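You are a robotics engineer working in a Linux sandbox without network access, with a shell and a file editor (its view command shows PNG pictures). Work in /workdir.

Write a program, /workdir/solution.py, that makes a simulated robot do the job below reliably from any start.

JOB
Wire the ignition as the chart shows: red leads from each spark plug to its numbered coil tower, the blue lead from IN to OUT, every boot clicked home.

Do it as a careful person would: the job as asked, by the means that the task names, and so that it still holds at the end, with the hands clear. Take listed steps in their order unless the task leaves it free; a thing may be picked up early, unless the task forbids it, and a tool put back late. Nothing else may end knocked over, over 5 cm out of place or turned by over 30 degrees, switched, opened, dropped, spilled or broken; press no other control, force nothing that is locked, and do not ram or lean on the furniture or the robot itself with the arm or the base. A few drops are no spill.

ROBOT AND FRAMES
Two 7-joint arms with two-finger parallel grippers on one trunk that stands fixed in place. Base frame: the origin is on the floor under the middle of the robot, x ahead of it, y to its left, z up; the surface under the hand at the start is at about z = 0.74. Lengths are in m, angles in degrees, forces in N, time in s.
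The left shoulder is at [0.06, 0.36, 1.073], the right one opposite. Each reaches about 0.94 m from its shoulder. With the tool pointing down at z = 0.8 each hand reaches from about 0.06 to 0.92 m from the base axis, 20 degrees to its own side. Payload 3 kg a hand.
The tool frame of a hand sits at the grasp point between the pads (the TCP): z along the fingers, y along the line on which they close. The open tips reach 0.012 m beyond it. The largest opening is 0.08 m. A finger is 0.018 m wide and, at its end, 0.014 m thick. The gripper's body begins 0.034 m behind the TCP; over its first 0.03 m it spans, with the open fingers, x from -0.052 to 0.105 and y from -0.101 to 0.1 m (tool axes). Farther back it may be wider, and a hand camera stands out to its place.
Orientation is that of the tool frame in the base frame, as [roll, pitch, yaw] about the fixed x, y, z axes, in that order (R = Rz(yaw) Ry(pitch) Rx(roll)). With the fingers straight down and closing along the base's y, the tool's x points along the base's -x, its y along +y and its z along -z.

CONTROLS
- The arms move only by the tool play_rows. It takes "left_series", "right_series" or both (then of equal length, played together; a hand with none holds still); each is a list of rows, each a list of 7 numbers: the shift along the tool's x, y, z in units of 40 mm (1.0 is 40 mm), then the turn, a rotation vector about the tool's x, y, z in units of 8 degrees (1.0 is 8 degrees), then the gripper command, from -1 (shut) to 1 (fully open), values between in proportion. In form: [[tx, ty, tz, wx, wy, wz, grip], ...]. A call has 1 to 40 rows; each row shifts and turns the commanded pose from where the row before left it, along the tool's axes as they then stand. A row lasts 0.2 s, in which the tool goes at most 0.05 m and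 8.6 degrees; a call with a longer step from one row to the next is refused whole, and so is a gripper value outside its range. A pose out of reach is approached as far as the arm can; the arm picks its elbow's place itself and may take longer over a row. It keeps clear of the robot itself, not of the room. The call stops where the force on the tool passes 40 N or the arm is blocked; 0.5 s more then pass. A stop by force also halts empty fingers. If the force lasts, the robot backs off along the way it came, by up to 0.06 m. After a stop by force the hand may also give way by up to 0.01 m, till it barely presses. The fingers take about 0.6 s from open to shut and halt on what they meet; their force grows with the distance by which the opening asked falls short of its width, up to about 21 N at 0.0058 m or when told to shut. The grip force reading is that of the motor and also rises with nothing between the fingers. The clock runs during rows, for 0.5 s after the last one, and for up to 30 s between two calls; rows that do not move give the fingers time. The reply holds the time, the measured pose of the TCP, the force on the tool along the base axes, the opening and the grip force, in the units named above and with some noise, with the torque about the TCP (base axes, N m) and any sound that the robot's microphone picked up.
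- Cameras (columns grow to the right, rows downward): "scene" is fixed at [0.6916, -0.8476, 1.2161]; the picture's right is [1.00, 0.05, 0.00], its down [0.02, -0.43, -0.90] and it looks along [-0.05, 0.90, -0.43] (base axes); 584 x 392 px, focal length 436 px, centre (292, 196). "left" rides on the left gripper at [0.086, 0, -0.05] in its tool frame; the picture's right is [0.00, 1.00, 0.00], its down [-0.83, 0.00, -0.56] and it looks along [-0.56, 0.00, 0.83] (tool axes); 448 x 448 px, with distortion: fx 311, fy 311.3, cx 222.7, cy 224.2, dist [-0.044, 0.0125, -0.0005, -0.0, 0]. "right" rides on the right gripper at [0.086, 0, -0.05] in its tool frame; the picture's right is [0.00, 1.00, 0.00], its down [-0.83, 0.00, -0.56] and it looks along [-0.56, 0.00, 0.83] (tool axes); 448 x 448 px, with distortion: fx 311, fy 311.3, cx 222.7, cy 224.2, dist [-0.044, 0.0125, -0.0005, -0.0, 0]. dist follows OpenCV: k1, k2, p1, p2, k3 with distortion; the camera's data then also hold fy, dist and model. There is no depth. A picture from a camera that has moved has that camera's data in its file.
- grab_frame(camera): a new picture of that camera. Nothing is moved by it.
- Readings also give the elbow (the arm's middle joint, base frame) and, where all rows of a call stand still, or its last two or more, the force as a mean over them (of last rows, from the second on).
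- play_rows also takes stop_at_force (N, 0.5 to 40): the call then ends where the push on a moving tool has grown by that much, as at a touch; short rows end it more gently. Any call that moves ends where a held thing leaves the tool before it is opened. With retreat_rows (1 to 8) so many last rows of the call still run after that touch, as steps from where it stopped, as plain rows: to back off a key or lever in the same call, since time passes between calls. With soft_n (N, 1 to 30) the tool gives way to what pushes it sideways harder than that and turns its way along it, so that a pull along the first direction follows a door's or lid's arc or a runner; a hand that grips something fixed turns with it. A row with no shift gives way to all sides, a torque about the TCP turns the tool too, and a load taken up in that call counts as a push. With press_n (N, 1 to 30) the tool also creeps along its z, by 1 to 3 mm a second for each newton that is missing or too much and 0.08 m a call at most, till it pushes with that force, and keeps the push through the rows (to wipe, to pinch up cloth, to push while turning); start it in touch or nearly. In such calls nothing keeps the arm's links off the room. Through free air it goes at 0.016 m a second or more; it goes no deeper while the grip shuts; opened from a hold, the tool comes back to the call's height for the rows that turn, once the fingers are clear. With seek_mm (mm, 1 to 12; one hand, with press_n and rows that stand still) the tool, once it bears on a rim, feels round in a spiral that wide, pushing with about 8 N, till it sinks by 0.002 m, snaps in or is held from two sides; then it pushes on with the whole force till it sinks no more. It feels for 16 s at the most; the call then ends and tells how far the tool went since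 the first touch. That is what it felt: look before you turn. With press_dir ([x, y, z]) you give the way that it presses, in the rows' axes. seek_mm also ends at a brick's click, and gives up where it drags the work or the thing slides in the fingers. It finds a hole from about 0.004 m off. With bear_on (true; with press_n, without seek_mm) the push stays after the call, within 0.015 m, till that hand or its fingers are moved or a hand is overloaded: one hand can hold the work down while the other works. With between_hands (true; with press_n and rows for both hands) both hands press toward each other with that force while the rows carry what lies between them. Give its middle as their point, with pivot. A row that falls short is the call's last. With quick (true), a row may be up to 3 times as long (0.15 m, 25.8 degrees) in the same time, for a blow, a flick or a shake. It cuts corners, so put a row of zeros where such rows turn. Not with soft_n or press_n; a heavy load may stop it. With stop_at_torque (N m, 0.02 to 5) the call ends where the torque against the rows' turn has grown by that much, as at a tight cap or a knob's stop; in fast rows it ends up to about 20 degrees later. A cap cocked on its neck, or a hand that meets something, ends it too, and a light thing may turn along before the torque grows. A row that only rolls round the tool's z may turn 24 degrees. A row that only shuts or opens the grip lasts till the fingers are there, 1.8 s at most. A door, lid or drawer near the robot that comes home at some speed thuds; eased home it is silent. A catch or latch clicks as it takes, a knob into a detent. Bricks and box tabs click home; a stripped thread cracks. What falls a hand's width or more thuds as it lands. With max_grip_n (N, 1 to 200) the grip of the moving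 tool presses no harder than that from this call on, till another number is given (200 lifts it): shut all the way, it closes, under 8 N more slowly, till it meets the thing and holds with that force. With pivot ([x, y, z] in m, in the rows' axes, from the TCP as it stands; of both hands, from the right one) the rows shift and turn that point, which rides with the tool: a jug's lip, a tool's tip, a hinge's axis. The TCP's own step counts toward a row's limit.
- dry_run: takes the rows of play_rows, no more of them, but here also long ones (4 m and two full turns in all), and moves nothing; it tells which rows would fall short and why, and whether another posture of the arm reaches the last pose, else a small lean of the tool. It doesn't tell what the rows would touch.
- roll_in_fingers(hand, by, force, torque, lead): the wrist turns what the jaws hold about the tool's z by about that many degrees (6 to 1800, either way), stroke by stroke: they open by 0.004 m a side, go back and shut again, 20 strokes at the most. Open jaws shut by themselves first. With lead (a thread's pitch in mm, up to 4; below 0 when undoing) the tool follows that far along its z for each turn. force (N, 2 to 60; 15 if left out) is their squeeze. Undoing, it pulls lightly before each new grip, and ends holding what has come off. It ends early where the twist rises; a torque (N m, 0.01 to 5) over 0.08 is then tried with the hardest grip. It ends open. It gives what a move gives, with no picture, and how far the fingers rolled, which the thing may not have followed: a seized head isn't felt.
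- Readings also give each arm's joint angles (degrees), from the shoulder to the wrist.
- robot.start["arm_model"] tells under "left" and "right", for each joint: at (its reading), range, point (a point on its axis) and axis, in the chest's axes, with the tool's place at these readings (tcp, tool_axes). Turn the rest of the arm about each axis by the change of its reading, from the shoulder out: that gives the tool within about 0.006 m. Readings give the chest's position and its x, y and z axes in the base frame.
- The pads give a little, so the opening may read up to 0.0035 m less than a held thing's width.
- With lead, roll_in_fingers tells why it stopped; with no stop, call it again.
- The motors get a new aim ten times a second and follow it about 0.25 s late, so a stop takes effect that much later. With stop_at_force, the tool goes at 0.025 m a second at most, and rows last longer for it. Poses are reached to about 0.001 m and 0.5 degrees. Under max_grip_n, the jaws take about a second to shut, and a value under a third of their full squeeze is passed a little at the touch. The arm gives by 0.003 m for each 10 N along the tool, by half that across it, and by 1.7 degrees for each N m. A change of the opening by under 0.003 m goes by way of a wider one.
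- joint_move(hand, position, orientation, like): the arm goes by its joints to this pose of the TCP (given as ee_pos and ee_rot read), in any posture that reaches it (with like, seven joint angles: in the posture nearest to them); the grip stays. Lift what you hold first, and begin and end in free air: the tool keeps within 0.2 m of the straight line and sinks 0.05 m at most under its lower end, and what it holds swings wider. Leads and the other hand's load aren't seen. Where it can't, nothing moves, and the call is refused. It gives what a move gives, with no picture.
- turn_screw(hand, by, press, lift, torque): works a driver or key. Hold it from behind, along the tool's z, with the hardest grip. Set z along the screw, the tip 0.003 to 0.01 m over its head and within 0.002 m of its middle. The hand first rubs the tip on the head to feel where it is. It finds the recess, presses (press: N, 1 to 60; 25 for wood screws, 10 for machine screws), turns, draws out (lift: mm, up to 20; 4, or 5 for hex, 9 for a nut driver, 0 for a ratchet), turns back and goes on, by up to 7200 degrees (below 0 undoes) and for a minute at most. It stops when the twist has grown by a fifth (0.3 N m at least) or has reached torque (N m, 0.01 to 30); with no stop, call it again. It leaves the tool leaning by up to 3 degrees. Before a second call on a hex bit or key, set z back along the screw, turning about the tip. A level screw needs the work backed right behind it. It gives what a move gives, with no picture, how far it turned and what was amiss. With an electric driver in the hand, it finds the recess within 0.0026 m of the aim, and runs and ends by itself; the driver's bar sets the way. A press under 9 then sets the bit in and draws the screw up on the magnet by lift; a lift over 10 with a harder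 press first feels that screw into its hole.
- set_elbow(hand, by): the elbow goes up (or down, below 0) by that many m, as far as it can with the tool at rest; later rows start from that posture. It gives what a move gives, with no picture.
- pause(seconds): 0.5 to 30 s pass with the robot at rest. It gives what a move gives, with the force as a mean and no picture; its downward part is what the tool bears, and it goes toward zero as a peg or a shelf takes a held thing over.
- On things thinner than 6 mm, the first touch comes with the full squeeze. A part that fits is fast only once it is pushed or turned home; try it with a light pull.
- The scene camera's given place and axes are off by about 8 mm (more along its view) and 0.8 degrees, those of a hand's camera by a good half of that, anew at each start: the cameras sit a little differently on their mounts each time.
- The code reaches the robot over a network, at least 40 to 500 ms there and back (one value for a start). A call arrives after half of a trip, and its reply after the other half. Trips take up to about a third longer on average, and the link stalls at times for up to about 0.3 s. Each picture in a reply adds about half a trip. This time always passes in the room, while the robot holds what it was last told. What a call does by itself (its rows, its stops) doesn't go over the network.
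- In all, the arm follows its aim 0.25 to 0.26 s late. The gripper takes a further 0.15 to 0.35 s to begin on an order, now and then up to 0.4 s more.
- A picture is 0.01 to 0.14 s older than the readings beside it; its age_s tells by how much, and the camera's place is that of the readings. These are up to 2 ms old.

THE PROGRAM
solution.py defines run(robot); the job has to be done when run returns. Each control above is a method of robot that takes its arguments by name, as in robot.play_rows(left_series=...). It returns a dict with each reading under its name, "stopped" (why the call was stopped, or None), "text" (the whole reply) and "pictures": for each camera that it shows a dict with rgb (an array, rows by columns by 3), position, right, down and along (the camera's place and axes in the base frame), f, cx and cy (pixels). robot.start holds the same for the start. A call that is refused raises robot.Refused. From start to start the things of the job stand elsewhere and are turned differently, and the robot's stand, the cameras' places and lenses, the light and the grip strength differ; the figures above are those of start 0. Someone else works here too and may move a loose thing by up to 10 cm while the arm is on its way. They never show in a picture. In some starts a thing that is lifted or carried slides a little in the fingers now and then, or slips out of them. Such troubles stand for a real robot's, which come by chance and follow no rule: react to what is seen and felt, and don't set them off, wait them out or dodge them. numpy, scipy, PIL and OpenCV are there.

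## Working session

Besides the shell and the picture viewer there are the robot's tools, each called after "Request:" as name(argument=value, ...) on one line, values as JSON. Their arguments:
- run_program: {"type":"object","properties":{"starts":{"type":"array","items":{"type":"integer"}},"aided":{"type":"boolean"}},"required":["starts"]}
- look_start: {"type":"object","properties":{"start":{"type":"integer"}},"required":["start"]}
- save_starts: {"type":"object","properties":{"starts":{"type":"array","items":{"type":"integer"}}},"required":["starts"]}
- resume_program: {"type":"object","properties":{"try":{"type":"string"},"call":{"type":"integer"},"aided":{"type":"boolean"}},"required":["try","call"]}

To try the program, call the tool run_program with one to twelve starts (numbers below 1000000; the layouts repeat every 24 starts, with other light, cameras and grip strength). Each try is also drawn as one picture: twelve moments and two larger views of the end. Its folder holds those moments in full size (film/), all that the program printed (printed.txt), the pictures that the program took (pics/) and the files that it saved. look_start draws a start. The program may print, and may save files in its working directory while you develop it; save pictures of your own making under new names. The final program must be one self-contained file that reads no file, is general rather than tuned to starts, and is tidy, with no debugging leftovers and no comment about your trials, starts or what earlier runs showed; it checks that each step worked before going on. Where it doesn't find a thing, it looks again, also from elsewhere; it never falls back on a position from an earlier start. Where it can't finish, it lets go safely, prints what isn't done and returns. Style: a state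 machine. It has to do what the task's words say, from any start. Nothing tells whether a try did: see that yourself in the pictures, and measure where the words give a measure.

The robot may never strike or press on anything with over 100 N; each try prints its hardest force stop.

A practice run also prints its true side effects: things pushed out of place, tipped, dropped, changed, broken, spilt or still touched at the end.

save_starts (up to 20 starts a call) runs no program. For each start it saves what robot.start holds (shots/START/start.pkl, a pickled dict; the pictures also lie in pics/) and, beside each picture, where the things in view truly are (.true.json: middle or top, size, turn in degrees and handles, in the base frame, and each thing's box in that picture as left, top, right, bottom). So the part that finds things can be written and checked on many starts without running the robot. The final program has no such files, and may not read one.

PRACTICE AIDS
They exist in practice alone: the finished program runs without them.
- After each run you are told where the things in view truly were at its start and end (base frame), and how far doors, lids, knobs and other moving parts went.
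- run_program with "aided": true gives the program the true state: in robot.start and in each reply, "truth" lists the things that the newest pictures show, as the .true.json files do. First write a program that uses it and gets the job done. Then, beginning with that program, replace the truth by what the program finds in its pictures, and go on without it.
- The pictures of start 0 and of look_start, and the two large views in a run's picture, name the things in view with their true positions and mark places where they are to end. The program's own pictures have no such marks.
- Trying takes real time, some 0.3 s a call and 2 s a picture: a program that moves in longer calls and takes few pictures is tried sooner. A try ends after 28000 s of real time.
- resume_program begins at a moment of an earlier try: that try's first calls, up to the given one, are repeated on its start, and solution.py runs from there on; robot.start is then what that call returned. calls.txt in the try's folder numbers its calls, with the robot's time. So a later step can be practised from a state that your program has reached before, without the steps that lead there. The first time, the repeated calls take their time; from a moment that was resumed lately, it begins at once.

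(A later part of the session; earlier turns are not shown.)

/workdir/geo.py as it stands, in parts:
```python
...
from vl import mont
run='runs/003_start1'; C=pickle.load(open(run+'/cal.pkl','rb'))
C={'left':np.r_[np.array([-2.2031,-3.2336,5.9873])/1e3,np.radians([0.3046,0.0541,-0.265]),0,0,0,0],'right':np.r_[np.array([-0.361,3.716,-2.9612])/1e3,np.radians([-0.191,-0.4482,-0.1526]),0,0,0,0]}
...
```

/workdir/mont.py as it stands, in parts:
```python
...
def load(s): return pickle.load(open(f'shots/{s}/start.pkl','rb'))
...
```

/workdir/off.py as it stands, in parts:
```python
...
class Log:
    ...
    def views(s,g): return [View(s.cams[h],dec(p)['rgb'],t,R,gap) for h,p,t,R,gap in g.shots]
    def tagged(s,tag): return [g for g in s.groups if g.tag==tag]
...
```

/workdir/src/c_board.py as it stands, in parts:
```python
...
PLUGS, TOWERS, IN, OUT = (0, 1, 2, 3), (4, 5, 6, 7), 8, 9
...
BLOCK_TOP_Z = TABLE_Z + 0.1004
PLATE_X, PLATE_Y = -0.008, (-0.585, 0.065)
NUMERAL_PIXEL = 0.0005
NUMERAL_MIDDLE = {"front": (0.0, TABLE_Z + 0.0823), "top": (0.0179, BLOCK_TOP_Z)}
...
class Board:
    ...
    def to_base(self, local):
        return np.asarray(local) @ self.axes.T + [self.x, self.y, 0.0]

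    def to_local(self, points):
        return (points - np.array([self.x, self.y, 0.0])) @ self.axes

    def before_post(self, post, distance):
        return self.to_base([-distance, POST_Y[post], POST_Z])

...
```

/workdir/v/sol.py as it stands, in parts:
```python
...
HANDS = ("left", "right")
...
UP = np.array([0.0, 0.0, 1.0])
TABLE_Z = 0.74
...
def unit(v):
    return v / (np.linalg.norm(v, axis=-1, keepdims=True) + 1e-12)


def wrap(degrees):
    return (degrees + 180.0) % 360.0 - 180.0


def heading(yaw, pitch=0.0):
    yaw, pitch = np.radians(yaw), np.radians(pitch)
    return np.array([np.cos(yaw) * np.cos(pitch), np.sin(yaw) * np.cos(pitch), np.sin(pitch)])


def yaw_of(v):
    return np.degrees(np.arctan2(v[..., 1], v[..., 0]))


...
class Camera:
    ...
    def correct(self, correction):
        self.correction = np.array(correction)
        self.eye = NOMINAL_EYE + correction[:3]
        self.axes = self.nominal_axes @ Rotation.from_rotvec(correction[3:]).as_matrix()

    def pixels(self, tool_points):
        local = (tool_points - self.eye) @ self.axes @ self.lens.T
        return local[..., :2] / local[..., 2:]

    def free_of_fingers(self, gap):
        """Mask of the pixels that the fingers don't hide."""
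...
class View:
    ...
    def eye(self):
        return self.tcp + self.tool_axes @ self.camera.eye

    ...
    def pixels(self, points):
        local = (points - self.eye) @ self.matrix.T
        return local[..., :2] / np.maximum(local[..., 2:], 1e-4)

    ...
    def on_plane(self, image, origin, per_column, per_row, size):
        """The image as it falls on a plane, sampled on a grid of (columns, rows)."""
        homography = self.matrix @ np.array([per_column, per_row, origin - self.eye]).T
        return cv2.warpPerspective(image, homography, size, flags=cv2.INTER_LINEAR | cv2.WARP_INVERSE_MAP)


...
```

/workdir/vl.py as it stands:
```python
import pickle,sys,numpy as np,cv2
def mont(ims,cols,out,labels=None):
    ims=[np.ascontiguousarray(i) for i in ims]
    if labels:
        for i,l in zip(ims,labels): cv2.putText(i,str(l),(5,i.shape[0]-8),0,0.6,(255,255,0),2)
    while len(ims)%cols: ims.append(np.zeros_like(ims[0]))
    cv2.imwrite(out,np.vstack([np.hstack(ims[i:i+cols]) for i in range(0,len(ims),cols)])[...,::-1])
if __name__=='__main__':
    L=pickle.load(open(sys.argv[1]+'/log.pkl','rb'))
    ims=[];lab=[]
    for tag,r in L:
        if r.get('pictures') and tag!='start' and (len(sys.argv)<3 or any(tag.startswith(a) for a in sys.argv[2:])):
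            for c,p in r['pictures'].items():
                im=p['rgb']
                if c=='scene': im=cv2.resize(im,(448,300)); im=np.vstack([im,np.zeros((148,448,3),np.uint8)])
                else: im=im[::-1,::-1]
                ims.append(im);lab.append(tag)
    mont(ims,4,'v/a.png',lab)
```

View /workdir/v/a.png

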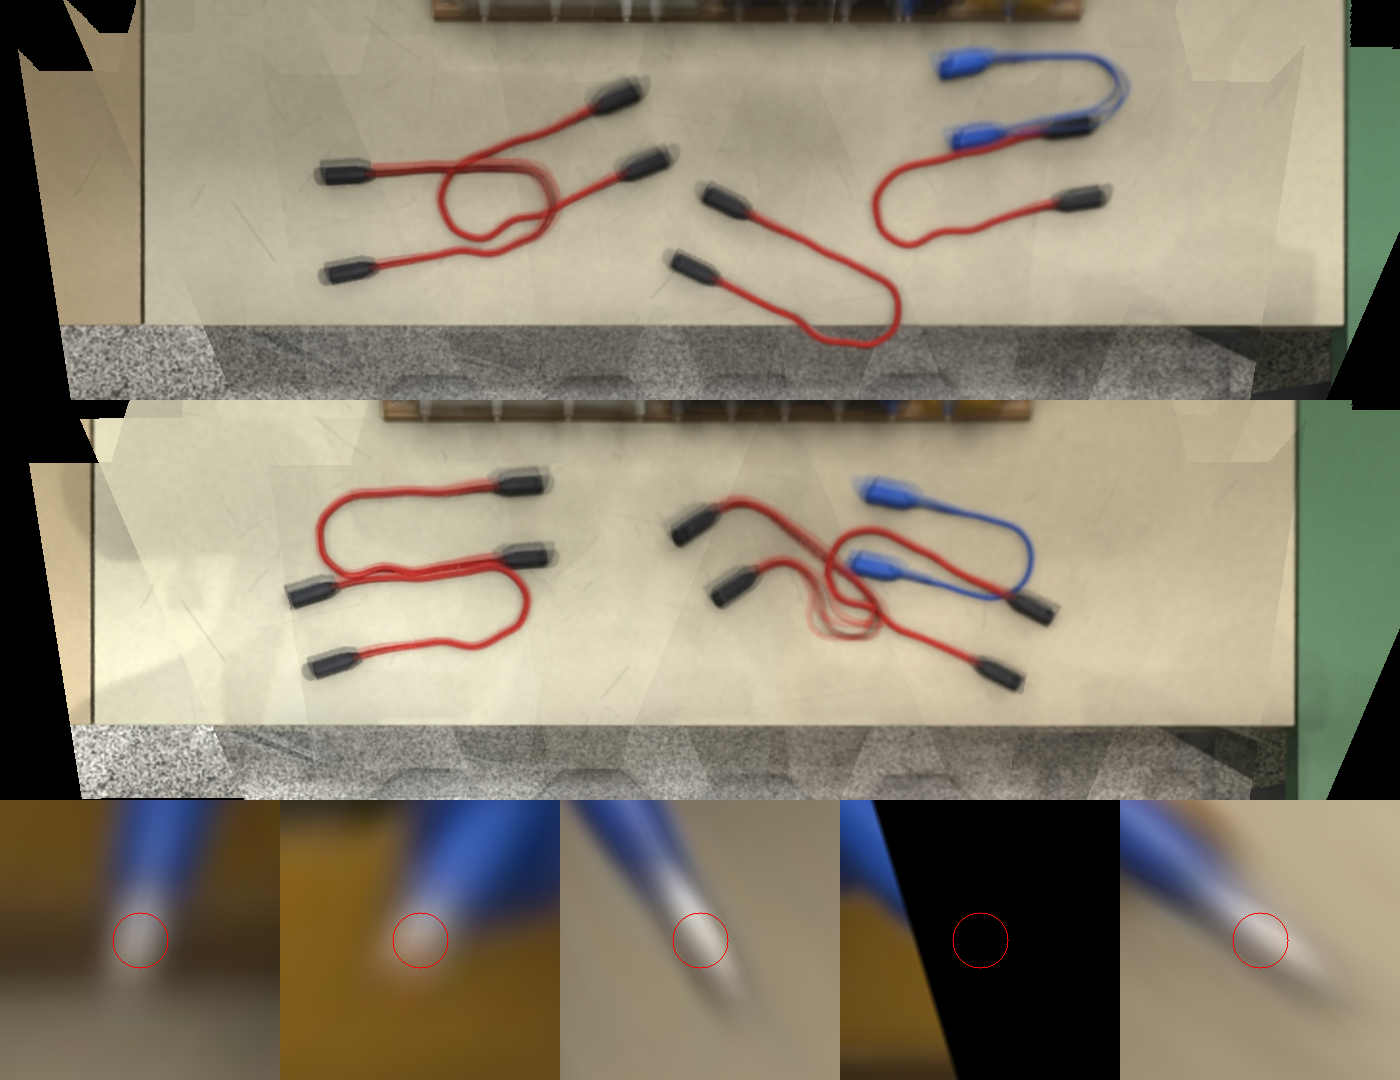

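```bash
cd /workdir; python3 - <<'E'
s=open('src/c_board.py').read()
s=s.replace("PLATE_X, PLATE_Y = -0.008, (-0.585, 0.065)\n","PLATE_Y = (-0.587, 0.062)\nTABLE_FRONT, TABLE_Y = -0.300, (-0.85, 0.35)\nHOME = 0.0365  # from the front face to the middle of a seated boot\n")
open('src/c_board.py','w').write(s)
E
cat > src/d_leads.py <<'E'


# ----------------------------------------------------------------------------- seeing the leads

BOOT_HALF, BOOT_RADIUS = 0.024, 0.0087
BOOT_PROFILE = ([-0.024, -0.012, 0.024], [0.0048, BOOT_RADIUS, BOOT_RADIUS])
CABLE_RADIUS = {"red": 0.0035, "blue": 0.0025}
CABLE_LENGTH = {"red": 0.40, "blue": 0.29}
LEAD_COUNT = {"red": 4, "blue": 1}
TRACE_STEP = 0.006
VOXEL = 0.002


@dataclass(eq=False)
class Boot:
    colour: str  # of its lead
    middle: np.ndarray
    axis: np.ndarray  # toward the mouth
    score: float = 0.0  # how well it is seen
    post: int = None

    @property
    def tail(self):
        return self.middle - BOOT_HALF * self.axis

    @property
    def yaw(self):
        return yaw_of(self.axis)

    @property
    def pitch(self):
        return np.degrees(np.arcsin(self.axis[2]))

    def spine(self):
        return self.middle + np.outer(np.linspace(-0.016, 0.018, 7), self.axis)


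@dataclass(eq=False)
class Lead:
    ends: tuple
    path: np.ndarray  # from the tail of the first end to that of the second
    cost: float

    @property
    def colour(self):
        return self.ends[0].colour

    def starting_at(self, boot):
        return self if boot is self.ends[0] else Lead(self.ends[::-1], self.path[::-1], self.cost)


def ramp(values, low, high):
    return np.clip((values - low) / (high - low), 0.0, 1.0).astype(np.float32)


def sample(image, pixels):
    flat = pixels.reshape(-1, pixels.shape[-2], 2).astype(np.float32)
    return cv2.remap(image, flat, None, cv2.INTER_LINEAR).reshape(pixels.shape[:-1] + image.shape[2:])


class Colours:
    """What each pixel of a view shows: red, blue, black rubber or ground."""

    def __init__(self, view, board):
        self.view = view
        columns, rows = np.meshgrid(*map(np.arange, view.camera.size))
        rays = view.rays(np.stack([columns, rows], -1).astype(float))
        self.depth = np.clip((TABLE_Z - view.eye[2]) / np.minimum(rays[..., 2], -1e-3), 0.0, 2.0)
        x, y, _ = np.moveaxis(board.to_local(view.eye + rays * self.depth[..., None]), -1, 0)
        on_board = (x > -0.004) & (y > PLATE_Y[0] - 0.01 - 2 * x) & (y < PLATE_Y[1] + 0.01 + 2 * x)
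        self.valid = view.camera.free_of_fingers(view.gap).astype(np.float32)
        on_table = ((x > TABLE_FRONT + 0.003) & (x < 0.25) & (y > TABLE_Y[0] + 0.004) & (y < TABLE_Y[1] - 0.004)
                    & ~on_board & (self.valid > 0))
        ground = view.rgb[on_table] if on_table.sum() > 2000 else view.rgb.reshape(-1, 3)
        balanced = cv2.GaussianBlur(view.rgb, (0, 0), 0.6) / np.percentile(ground[::7], 65, axis=0).astype(np.float32)
        r, g, b = np.moveaxis(balanced, -1, 0)
        red = ramp((r - np.maximum(g, b)) / (r + 0.05), 0.2, 0.55)
        blue = ramp((b - r) / (b + 0.25), 0.2, 0.5)
        light = balanced.max(axis=2)
        span = int(np.clip(0.03 * view.camera.lens[0, 0] / (view.eye[2] - TABLE_Z), 25, 120))
        lit = np.clip(cv2.morphologyEx(r, cv2.MORPH_CLOSE, np.ones((span, span), np.uint8)), 0.45, 1.1)
        dark = ramp(light / lit, 0.8, 0.4) * (1 - red) * (1 - blue)
        self.cable = {"red": red, "blue": blue}
        self.other = {"red": np.maximum(blue, dark * on_table), "blue": np.maximum(red, dark * on_table)}
        # Channels: it is a boot, it may be or hide one, it is in view.
        self.rubber = {"red": np.dstack([dark * on_table, np.clip(dark + red + blue, 0, 1), np.ones_like(r)]),
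                       "blue": np.dstack([blue, np.clip(dark * on_table + red + blue, 0, 1), np.ones_like(r)])}
        for layers in self.rubber.values():
            layers *= self.valid[..., None]

    def cable_cost(self, colour):
        """Channels: how far from the middle of a cable, from 0 to 1, and the pixel's weight."""
        fine = (cv2.resize(self.cable[colour], None, fx=2, fy=2) > 0.5).astype(np.uint8)
        inward = cv2.distanceTransform(fine, cv2.DIST_L2, 5) - cv2.distanceTransform(1 - fine, cv2.DIST_L2, 5)
        metres = cv2.resize(inward, self.view.camera.size) / 2 * self.depth / self.view.camera.lens[0, 0]
        cost = ramp(CABLE_RADIUS[colour] - metres, 0.0003, 0.006)
        cost = np.minimum(cost, 1 - 0.55 * self.other[colour])
        weight = self.valid * ramp(self.depth, 0.9, 0.3)
        return np.dstack([cost * weight, weight])


class Volume:
    """The weighted mean, over views, of a picture's value at each place over the table."""

    def __init__(self, board, views, images, unseen, height):
        self.board = board
        self.corner = np.array([TABLE_FRONT - 0.16, TABLE_Y[0] - 0.04, TABLE_Z - 0.024])
        size = (int(-self.corner[0] / VOXEL) + 10, int((TABLE_Y[1] - TABLE_Y[0] + 0.08) / VOXEL))
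        ahead, left, _ = board.axes.T * VOXEL
        layers = []
        for level in range(int((height + 0.024) / VOXEL)):
            origin = board.to_base(self.corner + UP * VOXEL * level)
            total = sum(view.on_plane(image, origin, ahead, left, size) for view, image in zip(views, images))
            layers.append((total[..., 0] + 0.15 * unseen) / (total[..., 1] + 0.15))
        self.values, self.unseen = np.array(layers), unseen

    def at(self, points):
        index = (self.board.to_local(points) - self.corner) / VOXEL
        return ndimage.map_coordinates(self.values, index.T[::-1], order=1, cval=self.unseen)

    def point(self, index):
        return self.board.to_base(self.corner + index[..., ::-1] * VOXEL)


def boot_scores(shots, colour, middles, axes):
    """How well boots at these places and along these axes explain the pictures; about 1 at best."""
    stations = np.linspace(-0.021, 0.021, 8)
    radii = np.interp(stations, *BOOT_PROFILE)[:, None]
    axes, middles = axes[:, None], middles[:, None]
    spine = middles + axes * stations[:, None]
    stub = middles - axes * np.array([0.028, 0.032, 0.036])[:, None]
    total, weight = 0.0, 0.25
    for shot in shots:
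        view = shot.view
        if not sample(shot.valid, view.pixels(spine[:1])).any():
            continue
        sight = unit(middles - view.eye)
        across = unit(np.cross(axes, sight))
        onward = np.cross(sight, across)
        rim = unit(onward - axes * (onward * axes).sum(-1, keepdims=True))
        arc = np.radians([-50.0, -17.0, 17.0, 50.0])[:, None]
        lip = middles + axes * BOOT_HALF + (rim * np.cos(arc) + across * np.sin(arc)) * (BOOT_RADIUS - 0.0005)
        outline = np.concatenate([spine + across * radii, spine - across * radii, lip], axis=1)
        outward = np.concatenate([across.repeat(8, 1), -across.repeat(8, 1), onward.repeat(4, 1)], axis=1)
        inner = sample(shot.rubber[colour], view.pixels(np.concatenate([outline - 0.0018 * outward, spine], 1)))
        outer = sample(shot.rubber[colour], view.pixels(outline + 0.0018 * outward))
        cable = sample(shot.cable[colour] * shot.valid, view.pixels(stub)).mean(axis=1)
        body = (inner[..., 0] + inner[..., 1] - inner[..., 2]).mean(axis=1) - 0.7 * outer[..., 0].mean(axis=1)
        total = total + 0.8 * body + 0.3 * cable
        weight = weight + inner[..., 2].mean(axis=1)
    return total / weight + np.zeros(len(middles))


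def refine_boot(shots, boot, spread, rounds=7):
    """Random search round a boot; spread is for x, y, z, yaw and pitch."""
    random = np.random.default_rng(0)
    best = np.array([*boot.middle, boot.yaw, boot.pitch])
    for scale in 0.68 ** np.arange(rounds):
        trials = best + random.normal(size=(90, 5)) * spread * scale
        trials[0] = best
        floor = TABLE_Z + BOOT_RADIUS + 0.016 * np.abs(np.sin(np.radians(trials[:, 4])))
        trials[:, 2] = np.maximum(trials[:, 2], floor)
        scores = boot_scores(shots, boot.colour, trials[:, :3], heading(trials[:, 3], trials[:, 4]).T)
        order = np.argsort(-scores)
        best = trials[order[:4]].mean(axis=0)
    return Boot(boot.colour, best[:3], heading(best[3], best[4]), float(scores[order[:4]].mean()))


def find_boots(board, shots, colour, seated):
    """The loose boots of one colour of lead."""
    images = []
    for shot in shots:
        core = cv2.blur(shot.rubber[colour], (7, 7))
        images.append(np.dstack([core[..., 0] + core[..., 1] - core[..., 2], core[..., 2]]))
    volume = Volume(board, [shot.view for shot in shots], images, -1.0, 0.10)
    values = volume.values[::2, ::2, ::2]
    peaks = np.argwhere((values == ndimage.maximum_filter(values, 5)) & (values > 0.3))
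    peaks = peaks[np.argsort(-values[tuple(peaks.T)])]
    yaws, pitches, slides = (grid.ravel() for grid in np.meshgrid(
        np.arange(0, 360, 15), [-55, -25, 0, 25], [-0.016, -0.008, 0.0, 0.008]))
    axes = heading(yaws, pitches).T
    found, tried = [], []
    for point in volume.point(2 * peaks):
        point[2] = max(point[2], TABLE_Z + BOOT_RADIUS)
        taken = [boot.spine() for boot in found + seated if boot.score > 0.7] + tried
        if board.to_local(point)[0] > -0.006 or any(np.linalg.norm(t - point, axis=1).min() < 0.011 for t in taken):
            continue
        tried.append(point[None])
        middles = point + axes * slides[:, None]
        first = np.argmax(boot_scores(shots, colour, middles, axes))
        found.append(refine_boot(shots, Boot(colour, middles[first], axes[first]), [0.003, 0.003, 0.003, 7, 9], 9))
        if len(tried) >= 40:
            break
    boots = []
    for boot in sorted(found, key=lambda b: -b.score):
        apart = all(np.sort(cKDTree(other.spine()).query(boot.spine())[0])[2] > 0.012 for other in boots + seated)
        if boot.score > 0.42 and apart:
            boots.append(boot)
    return boots


def follow_cable(volume, start, ends):
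    """The best course of a whole cable from a boot to each of the other boots, and to none of them."""
    length = CABLE_LENGTH[start.colour]
    sideways, upward = (grid.ravel() for grid in np.meshgrid(
        [-0.42, -0.26, -0.14, -0.06, 0.0, 0.06, 0.14, 0.26, 0.42], [-0.28, -0.1, 0.0, 0.1, 0.28]))
    bending = 3.0 * sideways ** 2 + 5.0 * upward ** 2
    floor = TABLE_Z + CABLE_RADIUS[start.colour]
    paths, ways, costs = start.tail[None, None], -start.axis[None], np.zeros(1)
    leads = {}
    for step in range(1, int((length + LENGTH_SLACK) / TRACE_STEP)):
        level = unit(np.cross(UP + 1e-3, ways))
        options = unit(ways[:, None] + level[:, None] * sideways[:, None]
                       + np.cross(ways, level)[:, None] * upward[:, None])
        points = (paths[:, -1:] + TRACE_STEP * options).reshape(-1, 3)
        over_table = volume.board.to_local(points)[:, 0] > TABLE_FRONT
        points[over_table, 2] = np.maximum(points[over_table, 2], floor)
        totals = (costs[:, None] + bending).ravel() + volume.at(points)
        keep = np.argsort(totals)
        keep = keep[totals[keep] < totals[keep[0]] + 6.0]
        options = unit(points[keep] - paths[keep // len(bending), -1])
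        chosen = first_in_cells(np.hstack([points[keep] / 0.002, options / 0.2]), 1)
        chosen = chosen[first_in_cells(points[keep][chosen] / 0.008, 14)][:260]
        keep = keep[chosen]
        paths = np.concatenate([paths[keep // len(bending)], points[keep, None]], axis=1)
        ways, costs = options[chosen], totals[keep]
        if step * TRACE_STEP < length - LENGTH_SLACK:
            continue
        for end in ends:
            ahead = end.tail - paths[:, -1]
            left_over = ahead @ end.axis
            aside = np.linalg.norm(ahead - np.outer(left_over, end.axis), axis=1)
            whole = step * TRACE_STEP + left_over
            closing = (costs * length / np.maximum(whole, 0.1) + (aside / 0.004) ** 2 + 8 * (1 - ways @ end.axis)
                       + ((whole - length) / LENGTH_SCATTER) ** 2 + 1e3 * (np.abs(left_over - 0.004) > 0.005))
            best = np.argmin(closing)
            if closing[best] < (leads[end].cost if end in leads else 60.0):
                leads[end] = Lead((start, end), np.vstack([paths[best], end.tail]), float(closing[best]))
        if step == round(length / TRACE_STEP):
            for k in first_in_cells(paths[:, -1] / 0.03, 1)[:3]:
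                unseen = Boot(start.colour, paths[k, -1] + BOOT_HALF * ways[k], ways[k])
                leads[unseen] = Lead((start, unseen), paths[k], float(costs[k]) + 9.0)
    return list(leads.values())


LENGTH_SLACK, LENGTH_SCATTER = 0.06, 0.1


def first_in_cells(coordinates, count):
    """Indices, in order, of the first so many rows that fall into each unit cell."""
    keys = np.floor(coordinates).astype(np.int64) @ (1021 ** np.arange(coordinates.shape[1]))
    order = np.argsort(keys, kind="stable")
    rank = np.arange(len(keys)) - np.searchsorted(keys[order], keys[order])
    return np.sort(order[rank < count])


def pair_up(candidates, count, seated):
    """The sets of leads that share no boot and take in all seated ones: (cost, leads), best first."""
    trees = [cKDTree(lead.path) for lead in candidates]
    clash = np.zeros((len(candidates),) * 2)
    for (i, a), (k, b) in combinations(enumerate(candidates), 2):
        shared = ramp(trees[i].query(b.path)[0], 0.0055, 0.0035).sum()
        clash[i, k] = np.inf if set(a.ends) & set(b.ends) else 0.5 * shared
    sets = [(0.0, ())]
    for _ in range(count):
        sets = [(cost + candidates[k].cost + clash[list(chosen), k].sum(), chosen + (k,)) for cost, chosen in sets
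                for k in range(chosen[-1] + 1 if chosen else 0, len(candidates))]
        sets = sorted(s for s in sets if np.isfinite(s[0]))[:3000]
    answers = [(cost, [candidates[k] for k in chosen]) for cost, chosen in sets]
    return [(cost, leads) for cost, leads in answers if set(seated) <= {end for lead in leads for end in lead.ends}]


def find_leads(board, shots, colour, filled):
    """The leads of one colour, each with the margin by which its two ends are known to belong together."""
    seated = [Boot(colour, board.before_post(post, HOME), heading(board.yaw), 1.0, post)
              for post in filled if (post >= IN) == (colour == "blue")]
    boots = seated + find_boots(board, shots, colour, seated)[:2 * LEAD_COUNT[colour] + 2 - len(seated)]
    volume = Volume(board, [shot.view for shot in shots], [shot.cable_cost(colour) for shot in shots], 0.6, 0.17)
    best = {}
    for boot in boots:
        for lead in follow_cable(volume, boot, [end for end in boots if end is not boot]):
            key = frozenset(lead.ends)
            if key not in best or lead.cost < best[key].cost:
                best[key] = lead
    answers = pair_up(sorted(best.values(), key=lambda lead: lead.cost), LEAD_COUNT[colour], seated)
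    if not answers:
        return []
    cost, leads = answers[0]
    return [(lead, next((other - cost for other, rest in answers if lead not in rest), 99.0)) for lead in leads]
E
cat >> off.py <<'E'
def load7(run):
    L=Log(run); x,y,yaw,t,c=pickle.load(open(run+'/cal.pkl','rb')); L.board=Board(x,y,yaw,t)
    for h,k in zip(HANDS,c): L.cams[h].correct(k)
    return L
def mosaic(V,board,leads=(),s=1e-3,label=''):
    o=np.array([0.85,board.y+0.36,0.745]); grid=(o,-heading(90)*s,-heading(0)*s,(int(1.2/s),int(0.42/s)))
    T=0;W=1e-9
    for v in V:
        j,i=np.meshgrid(np.arange(grid[3][0]),np.arange(grid[3][1])); d=np.hypot(o[0]-i*s-v.eye[0],o[1]-j*s-v.eye[1])
        w=(v.on_plane(v.camera.free_of_fingers(v.gap).astype(np.float32),*grid)>0.99)*np.exp(-d/0.02)*1e9
        T=T+v.on_plane(v.rgb,*grid)*w[...,None]; W=W+w[...,None]
    im=np.ascontiguousarray((T/W).astype(np.uint8))
    px=lambda P:np.round(np.stack([(o[1]-P[...,1])/s,(o[0]-P[...,0])/s],-1)).astype(np.int32)
    for k,l in enumerate(leads):
        c=[(0,255,0),(0,255,255),(255,255,0),(255,0,255),(255,255,255)][k%5]
        cv2.polylines(im,[px(l.path)],False,c,1)
        for e in l.ends: cv2.arrowedLine(im,tuple(map(int,px(e.tail))),tuple(map(int,px(e.middle+e.axis*0.024))),c if e.score else (255,128,0),1,tipLength=0.25)
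    cv2.putText(im,label,(5,im.shape[0]-8),0,0.6,(255,255,0),2)
    return im
def err(boot,truth):
    if not truth: return ''
    t=min(truth.values(),key=lambda t:np.linalg.norm(boot.middle-t['centre']))
    return '%s %.0f %.0f'%(np.round((boot.middle-t['centre'])*1e3,1),wrap(boot.yaw-t['yaw']-90),boot.pitch-(t['tilt']-90))
E
cat > t_leads.py <<'E'
from off import *
ims=[]
for run in sorted(glob.glob('runs/007*')):
    L=load7(run); g=L.tagged('survey')[0]; V=L.views(g); t=time.time()
    shots=[Colours(v,L.board) for v in V]; t1=time.time()
    leads=[l for c in ('red','blue') for l in find_leads(L.board,shots,c,[])]
    print(run,t1-t,time.time()-t1)
    for l,m in leads:
        print('  ',l.colour,'len %.3f cost %.1f margin %.1f zmax %.3f'%(np.linalg.norm(np.diff(l.path,axis=0),axis=1).sum(),l.cost,m,l.path[:,2].max()),*['| %.2f %s'%(e.score,err(e,g.truth)) for e in l.ends])
    ims.append(mosaic(V,L.board,[l for l,m in leads]))
mont(ims,1,'v/a.png')
E
python3 t_leads.py
```

```text
runs/007_start0 0.21444344520568848 6.035487413406372
   red len 0.401 cost 11.6 margin 8.8 zmax 0.753 | 0.87 [-0.9 -0.2  0.8] -0 3 | 0.88 [-0.8 -0.3  0.5] 1 4
   red len 0.400 cost 13.5 margin 9.5 zmax 0.749 | 0.86 [-1.6 -0.3 -0.3] 0 -0 | 0.85 [-0.5 -0.4 -0.3] 0 -0
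   red len 0.399 cost 14.2 margin 9.2 zmax 0.749 | 0.89 [-0.7 -0.6 -0.3] 0 -0 | 0.89 [-1.  -0.4 -0.3] -1 -0
   red len 0.398 cost 17.3 margin 9.8 zmax 0.749 | 0.83 [-1.1  0.1 -0.3] 0 -0 | 0.58 [-2.8  1.6  2.3] -3 9
   blue len 0.291 cost 15.2 margin 8.9 zmax 0.760 | 0.80 [ 0.1 -1.   0.1] -0 1 | 0.77 [ 0.1 -1.1  0.8] -2 -3
runs/007_start15 0.16865086555480957 5.930751800537109
   red len 0.400 cost 13.0 margin 9.4 zmax 0.749 | 0.91 [-0.4  0.4 -0.3] 0 -0 | 0.89 [-0.4  0.2 -0.2] -0 1
   red len 0.401 cost 13.1 margin 9.4 zmax 0.750 | 0.90 [-0.8 -0.1 -0.3] 0 -0 | 0.91 [-0.7  0.1 -0.3] -0 -0
   red len 0.401 cost 13.2 margin 9.4 zmax 0.752 | 0.78 [-2.5  0.2  1.9] -6 7 | 0.95 [-0.3 -0.5 -0.3] -1 -0
   red len 0.402 cost 23.1 margin 0.0 zmax 0.761 | 0.50 [-2.9 -2.2  3.8] 12 -15 | 0.00 [ 2.8 -6.3  3.1] -1 6
   blue len 0.311 cost 17.3 margin 5.0 zmax 0.768 | 0.75 [-2.8  4.   6.5] -21 -25 | 0.84 [-2.   0.2  2.8] -6 -10
runs/007_start4 0.16758203506469727 5.783369302749634
   red len 0.398 cost 12.7 margin 9.6 zmax 0.749 | 0.87 [-1.3  0.6 -0.2] -1 -0 | 0.89 [-0.8  0.2 -0.3] -1 -0
   red len 0.401 cost 13.3 margin 9.2 zmax 0.756 | 0.90 [-0.1  0.3 -0.2] -1 -0 | 0.87 [-0.6  0.7 -0.2] 1 -1
   red len 0.398 cost 14.3 margin 9.5 zmax 0.749 | 0.84 [-0.7  0.6 -0.3] 0 -0 | 0.84 [-1.   0.6 -0. ] 0 1
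   red len 0.400 cost 16.8 margin 9.4 zmax 0.749 | 0.83 [-1.7  1.6  0.1] -1 1 | 0.85 [-1.1  1.  -0.3] -0 0
   blue len 0.288 cost 25.8 margin 0.3 zmax 0.749 | 0.89 [-0.8 -0.7 -0.3] -1 0 | 0.00 [-11.4  -5.7  -6.5] 7 0
runs/007_start8 0.15624308586120605 5.832409858703613
   red len 0.401 cost 10.6 margin 9.3 zmax 0.750 | 0.89 [-1.  -0.4 -0.1] -1 -1 | 0.89 [-2.2  0.7  0.2] 1 -2
   red len 0.401 cost 10.7 margin 9.3 zmax 0.749 | 0.89 [-0.2  0.8 -0.2] 0 -0 | 0.91 [-0.8 -0.2  0. ] 0 -1
   red len 0.402 cost 16.1 margin 9.3 zmax 0.767 | 0.87 [-0.4 -1.6 -0.1] 0 -0 | 0.86 [-1.  -0.5 -0.3] 0 -0
   red len 0.401 cost 16.4 margin 9.2 zmax 0.749 | 0.93 [-0.8  0.2 -0.2] 0 -0 | 0.92 [-0.8 -0.6 -0.3] 0 0
   blue len 0.296 cost 12.5 margin 9.2 zmax 0.749 | 0.93 [-0.7 -1.7 -0.1] -1 -0 | 1.01 [-1.2 -0.8  0.6] 0 3
```

```bash
cd /workdir; python3 - <<'E'
from off import *
ims=[]
for run,k,(x,y) in [('runs/007_start4',5,(80,120)),('runs/007_start15',5,(80,100)),('runs/007_start15',4,(60,80)),('runs/007_start0',5,(80,110))]:
    L=load7(run); V=L.views(L.tagged('survey')[0]); c=Colours(V[k],L.board)
    cc=c.cable_cost('red'); cb=c.cable_cost('blue')
    for im in (V[k].rgb,255*np.dstack([c.cable['red'],c.rubber['red'][...,0],c.cable['blue']]),255*(1-np.dstack([cc[...,0]/(cc[...,1]+1e-6),np.ones((448,448)),cb[...,0]/(cb[...,1]+1e-6)]))):
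        ims.append(cv2.resize(im[::-1,::-1][y:y+140,x:x+280].astype(np.uint8),None,fx=2,fy=2,interpolation=cv2.INTER_NEAREST))
mont(ims,3,'v/b.png')
E
```

```text
(no output)
```

View /workdir/v/b.png

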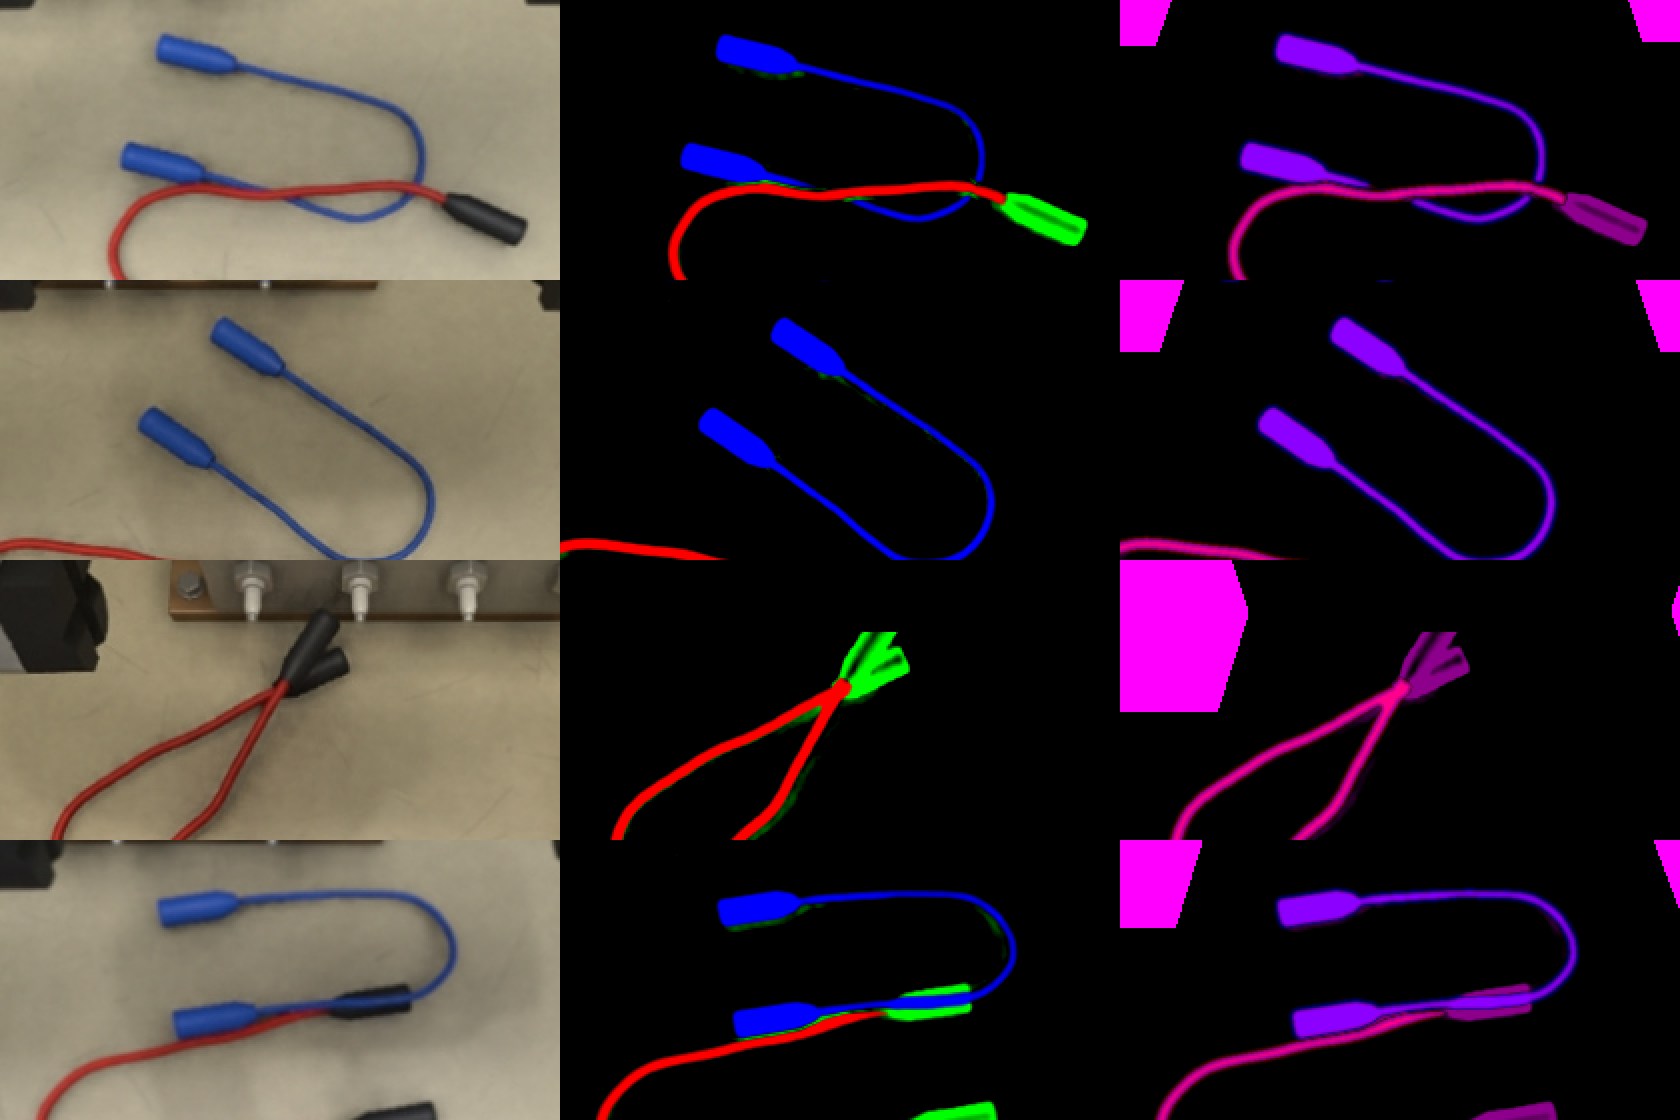

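```bash
cd /workdir; python3 - <<'E'
s=open('src/d_leads.py').read()
a=s.index("def refine_boot"); b=s.index("def find_boots")
s=s[:a]+'''def search_boot(shots, boot, spread, rounds):
    """A narrowing random search round a boot; spread is for x, y, z, yaw and pitch."""
    random = np.random.default_rng(0)
    best, scatter = np.array([*boot.middle, boot.yaw, boot.pitch]), np.diag(np.square(spread))
    for _ in range(rounds):
        trials = random.multivariate_normal(best, scatter, 80)
        trials[0] = best
        floor = TABLE_Z + BOOT_RADIUS + 0.016 * np.abs(np.sin(np.radians(trials[:, 4])))
        trials[:, 2] = np.maximum(trials[:, 2], floor)
        scores = boot_scores(shots, boot.colour, trials[:, :3], heading(trials[:, 3], trials[:, 4]).T)
        top = np.argsort(-scores)[:10]
        scatter = 0.2 * scatter + 0.8 * (trials[top] - best).T @ (trials[top] - best) / len(top)
        best = trials[top[:5]].mean(axis=0)
    return Boot(boot.colour, best[:3], heading(best[3], best[4]), float(scores[top[:5]].mean()))


def refine_boot(shots, boot):
    """The best fit near a boot: flat on the table, unless a raised one fits clearly better."""
    shots = [shot for shot in shots if sample(shot.valid, shot.view.pixels(boot.spine())).any()]
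    lying = Boot(boot.colour, np.array([*boot.middle[:2], TABLE_Z + BOOT_RADIUS]), heading(boot.yaw))
    lying = search_boot(shots, lying, [0.004, 0.004, 0.0, 12.0, 0.0], 7)
    if lying.score > 0.88:
        return lying
    raised = search_boot(shots, boot, [0.004, 0.004, 0.005, 12.0, 14.0], 12)
    return raised if raised.score > lying.score + 0.05 else lying


'''+s[b:]
s=s.replace("refine_boot(shots, Boot(colour, middles[first], axes[first]), [0.003, 0.003, 0.003, 7, 9], 9)","refine_boot(shots, Boot(colour, middles[first], axes[first]))")
s=s.replace("""        light = balanced.max(axis=2)
""","").replace("""        dark = ramp(light / lit, 0.8, 0.4) * (1 - red) * (1 - blue)
""","""        dark = ramp(r / lit, 0.72, 0.42) * (1 - red) * (1 - blue)
        glint = cv2.getStructuringElement(cv2.MORPH_ELLIPSE, (span // 10 * 2 + 1,) * 2)
        dark = np.minimum(cv2.morphologyEx(dark, cv2.MORPH_CLOSE, glint), np.maximum(dark, ramp(b / r, 1.05, 1.2)))
""").replace("r, g, b = np.moveaxis(balanced, -1, 0)","r, g, b = np.moveaxis(balanced + 1e-3, -1, 0)")
s=s.replace("""LENGTH_SLACK, LENGTH_SCATTER = 0.06, 0.1


""","").replace("TRACE_STEP = 0.006\n","LENGTH_SLACK, LENGTH_SCATTER = 0.036, 0.007\nTRACE_STEP = 0.006\n")
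s=s.replace("""        if not sample(shot.valid, view.pixels(spine[:1])).any():
            continue
""","")
s=s.replace("sample(shot.cable[colour] * shot.valid, view","sample(shot.cable[colour], view").replace('''self.cable = {"red": red, "blue": blue}''','''self.cable = {"red": red * self.valid, "blue": blue * self.valid}''')
open('src/d_leads.py','w').write(s)
E
python3 -m cProfile -s tottime t_leads.py | head -42
```

```text
runs/007_start0 0.17244935035705566 6.747524738311768
   red len 0.401 cost 11.7 margin 9.3 zmax 0.752 | 0.98 [-0.9  0.5 -0.3] -0 0 | 0.94 [-0.3  0.2 -1.3] 1 2
   red len 0.401 cost 13.6 margin 9.1 zmax 0.749 | 0.90 [-1.6 -0.3 -0.3] -0 0 | 0.90 [-0.4 -0.3 -0.3] 0 0
   red len 0.400 cost 14.1 margin 9.4 zmax 0.749 | 0.95 [-0.9 -0.4 -0.3] -1 0 | 0.98 [-0.6 -0.6 -0.3] 0 0
   red len 0.401 cost 17.8 margin 9.0 zmax 0.749 | 0.90 [-0.9 -0.2 -0.3] 1 0 | 0.73 [-1.3 -0.  -0.3] 1 0
   blue len 0.290 cost 14.3 margin 8.9 zmax 0.760 | 0.84 [ 0.2 -0.7 -0.3] -0 0 | 0.85 [ 0.5 -0.8 -0.3] -1 0
runs/007_start15 0.14548468589782715 6.2117321491241455
   red len 0.401 cost 12.6 margin 9.2 zmax 0.750 | 0.95 [-0.7 -0.1 -0.3] -0 0 | 0.97 [-0.7  0.1 -0.3] 0 0
   red len 0.402 cost 13.2 margin 9.0 zmax 0.750 | 1.03 [-0.2 -0.4 -0.3] -1 0 | 0.95 [-1.1 -0.4 -0.3] -1 0
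   red len 0.400 cost 13.6 margin 8.9 zmax 0.749 | 0.99 [-0.4  0.2 -0.3] 0 0 | 0.95 [-0.   0.2 -0.3] -1 1
   red len 0.402 cost 22.5 margin 0.9 zmax 0.761 | 0.63 [-1.1  0.7 -0.3] -0 0 | 0.00 [ 5.4  4.1 -6.5] 7 -5
   blue len 0.296 cost 11.4 margin 8.4 zmax 0.749 | 0.98 [ 0.4 -0.2 -0.3] -0 0 | 0.97 [-0.8 -1.  -0.3] -1 0
runs/007_start4 0.1254279613494873 6.471177101135254
   red len 0.401 cost 12.9 margin 9.4 zmax 0.749 | 0.94 [-1.1  0.6 -0.3] -1 0 | 0.99 [-0.6  0.3 -0.3] -1 0
   red len 0.403 cost 13.5 margin 8.9 zmax 0.758 | 0.94 [-0.2  0.7 -0.3] 0 0 | 0.96 [ 0.2 -0.  -0.3] 1 0
   red len 0.401 cost 14.3 margin 9.3 zmax 0.749 | 0.91 [-0.4  0.9 -0.3] 1 0 | 0.92 [-0.7  0.5 -0.3] 1 0
   red len 0.399 cost 17.0 margin 9.2 zmax 0.749 | 0.90 [-1.3  1.4 -0.3] 0 0 | 0.92 [-1.   0.8 -0.3] -0 0
   blue len 0.296 cost 18.1 margin 8.2 zmax 0.749 | 0.86 [-0.7 -1.2 -0.3] -1 0 | 0.92 [-0.9 -0.7 -0.3] -1 0
runs/007_start8 0.12781286239624023 6.256714582443237
   red len 0.401 cost 10.5 margin 6.0 zmax 0.749 | 0.95 [-0.8 -0.4 -0.3] -2 0 | 0.96 [-1.9  0.7 -0.3] 1 0
   red len 0.401 cost 10.7 margin 9.3 zmax 0.749 | 0.99 [-0.6 -0.  -0.3] 0 0 | 0.99 [-0.2  0.8 -0.3] -0 0
   red len 0.401 cost 16.0 margin 9.4 zmax 0.749 | 0.98 [-0.6  0.2 -0.3] 0 0 | 1.00 [-0.8 -0.7 -0.3] 1 0
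   red len 0.402 cost 28.3 margin 0.1 zmax 0.796 | 0.90 [-1.  -0.6 -0.3] 0 0 | 0.00 [-36.1 -56.   62.3] -2 40
   blue len 0.296 cost 13.6 margin 8.3 zmax 0.749 | 0.96 [-0.5 -1.5 -0.3] -0 0 | 1.01 [-0.7 -0.6 -0.3] -1 0
         3165279 function calls (3147369 primitive calls) in 27.369 seconds

   Ordered by: internal time

   ncalls  tottime  percall  cumtime  percall filename:lineno(function)
    10240   12.111    0.001   12.111    0.001 {warpPerspective}
       46    2.758    0.060    9.785    0.213 sol.py:580(follow_cable)
     9801    1.896    0.000    1.896    0.000 {method 'argsort' of 'numpy.ndarray' objects}
     2996    1.125    0.000    1.125    0.000 {built-in method scipy.ndimage._nd_image.geometric_transform}
   112076    1.035    0.000    1.035    0.000 {method 'reduce' of 'numpy.ufunc' objects}
     7353    0.630    0.000    0.742    0.000 sol.py:257(to_local)
     6038    0.571    0.000    0.571    0.000 {method 'searchsorted' of 'numpy.ndarray' objects}
    10023    0.470    0.000    0.508    0.000 sol.py:111(pixels)
     6038    0.454    0.000    2.703    0.000 sol.py:624(first_in_cells)
     1284    0.443    0.000   12.518    0.010 {built-in method builtins.sum}
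      128    0.341    0.003    0.341    0.003 {distanceTransform}
      828    0.326    0.000    1.550    0.002 sol.py:493(boot_scores)
    47202    0.309    0.000    0.309    0.000 {built-in method numpy.array}
```

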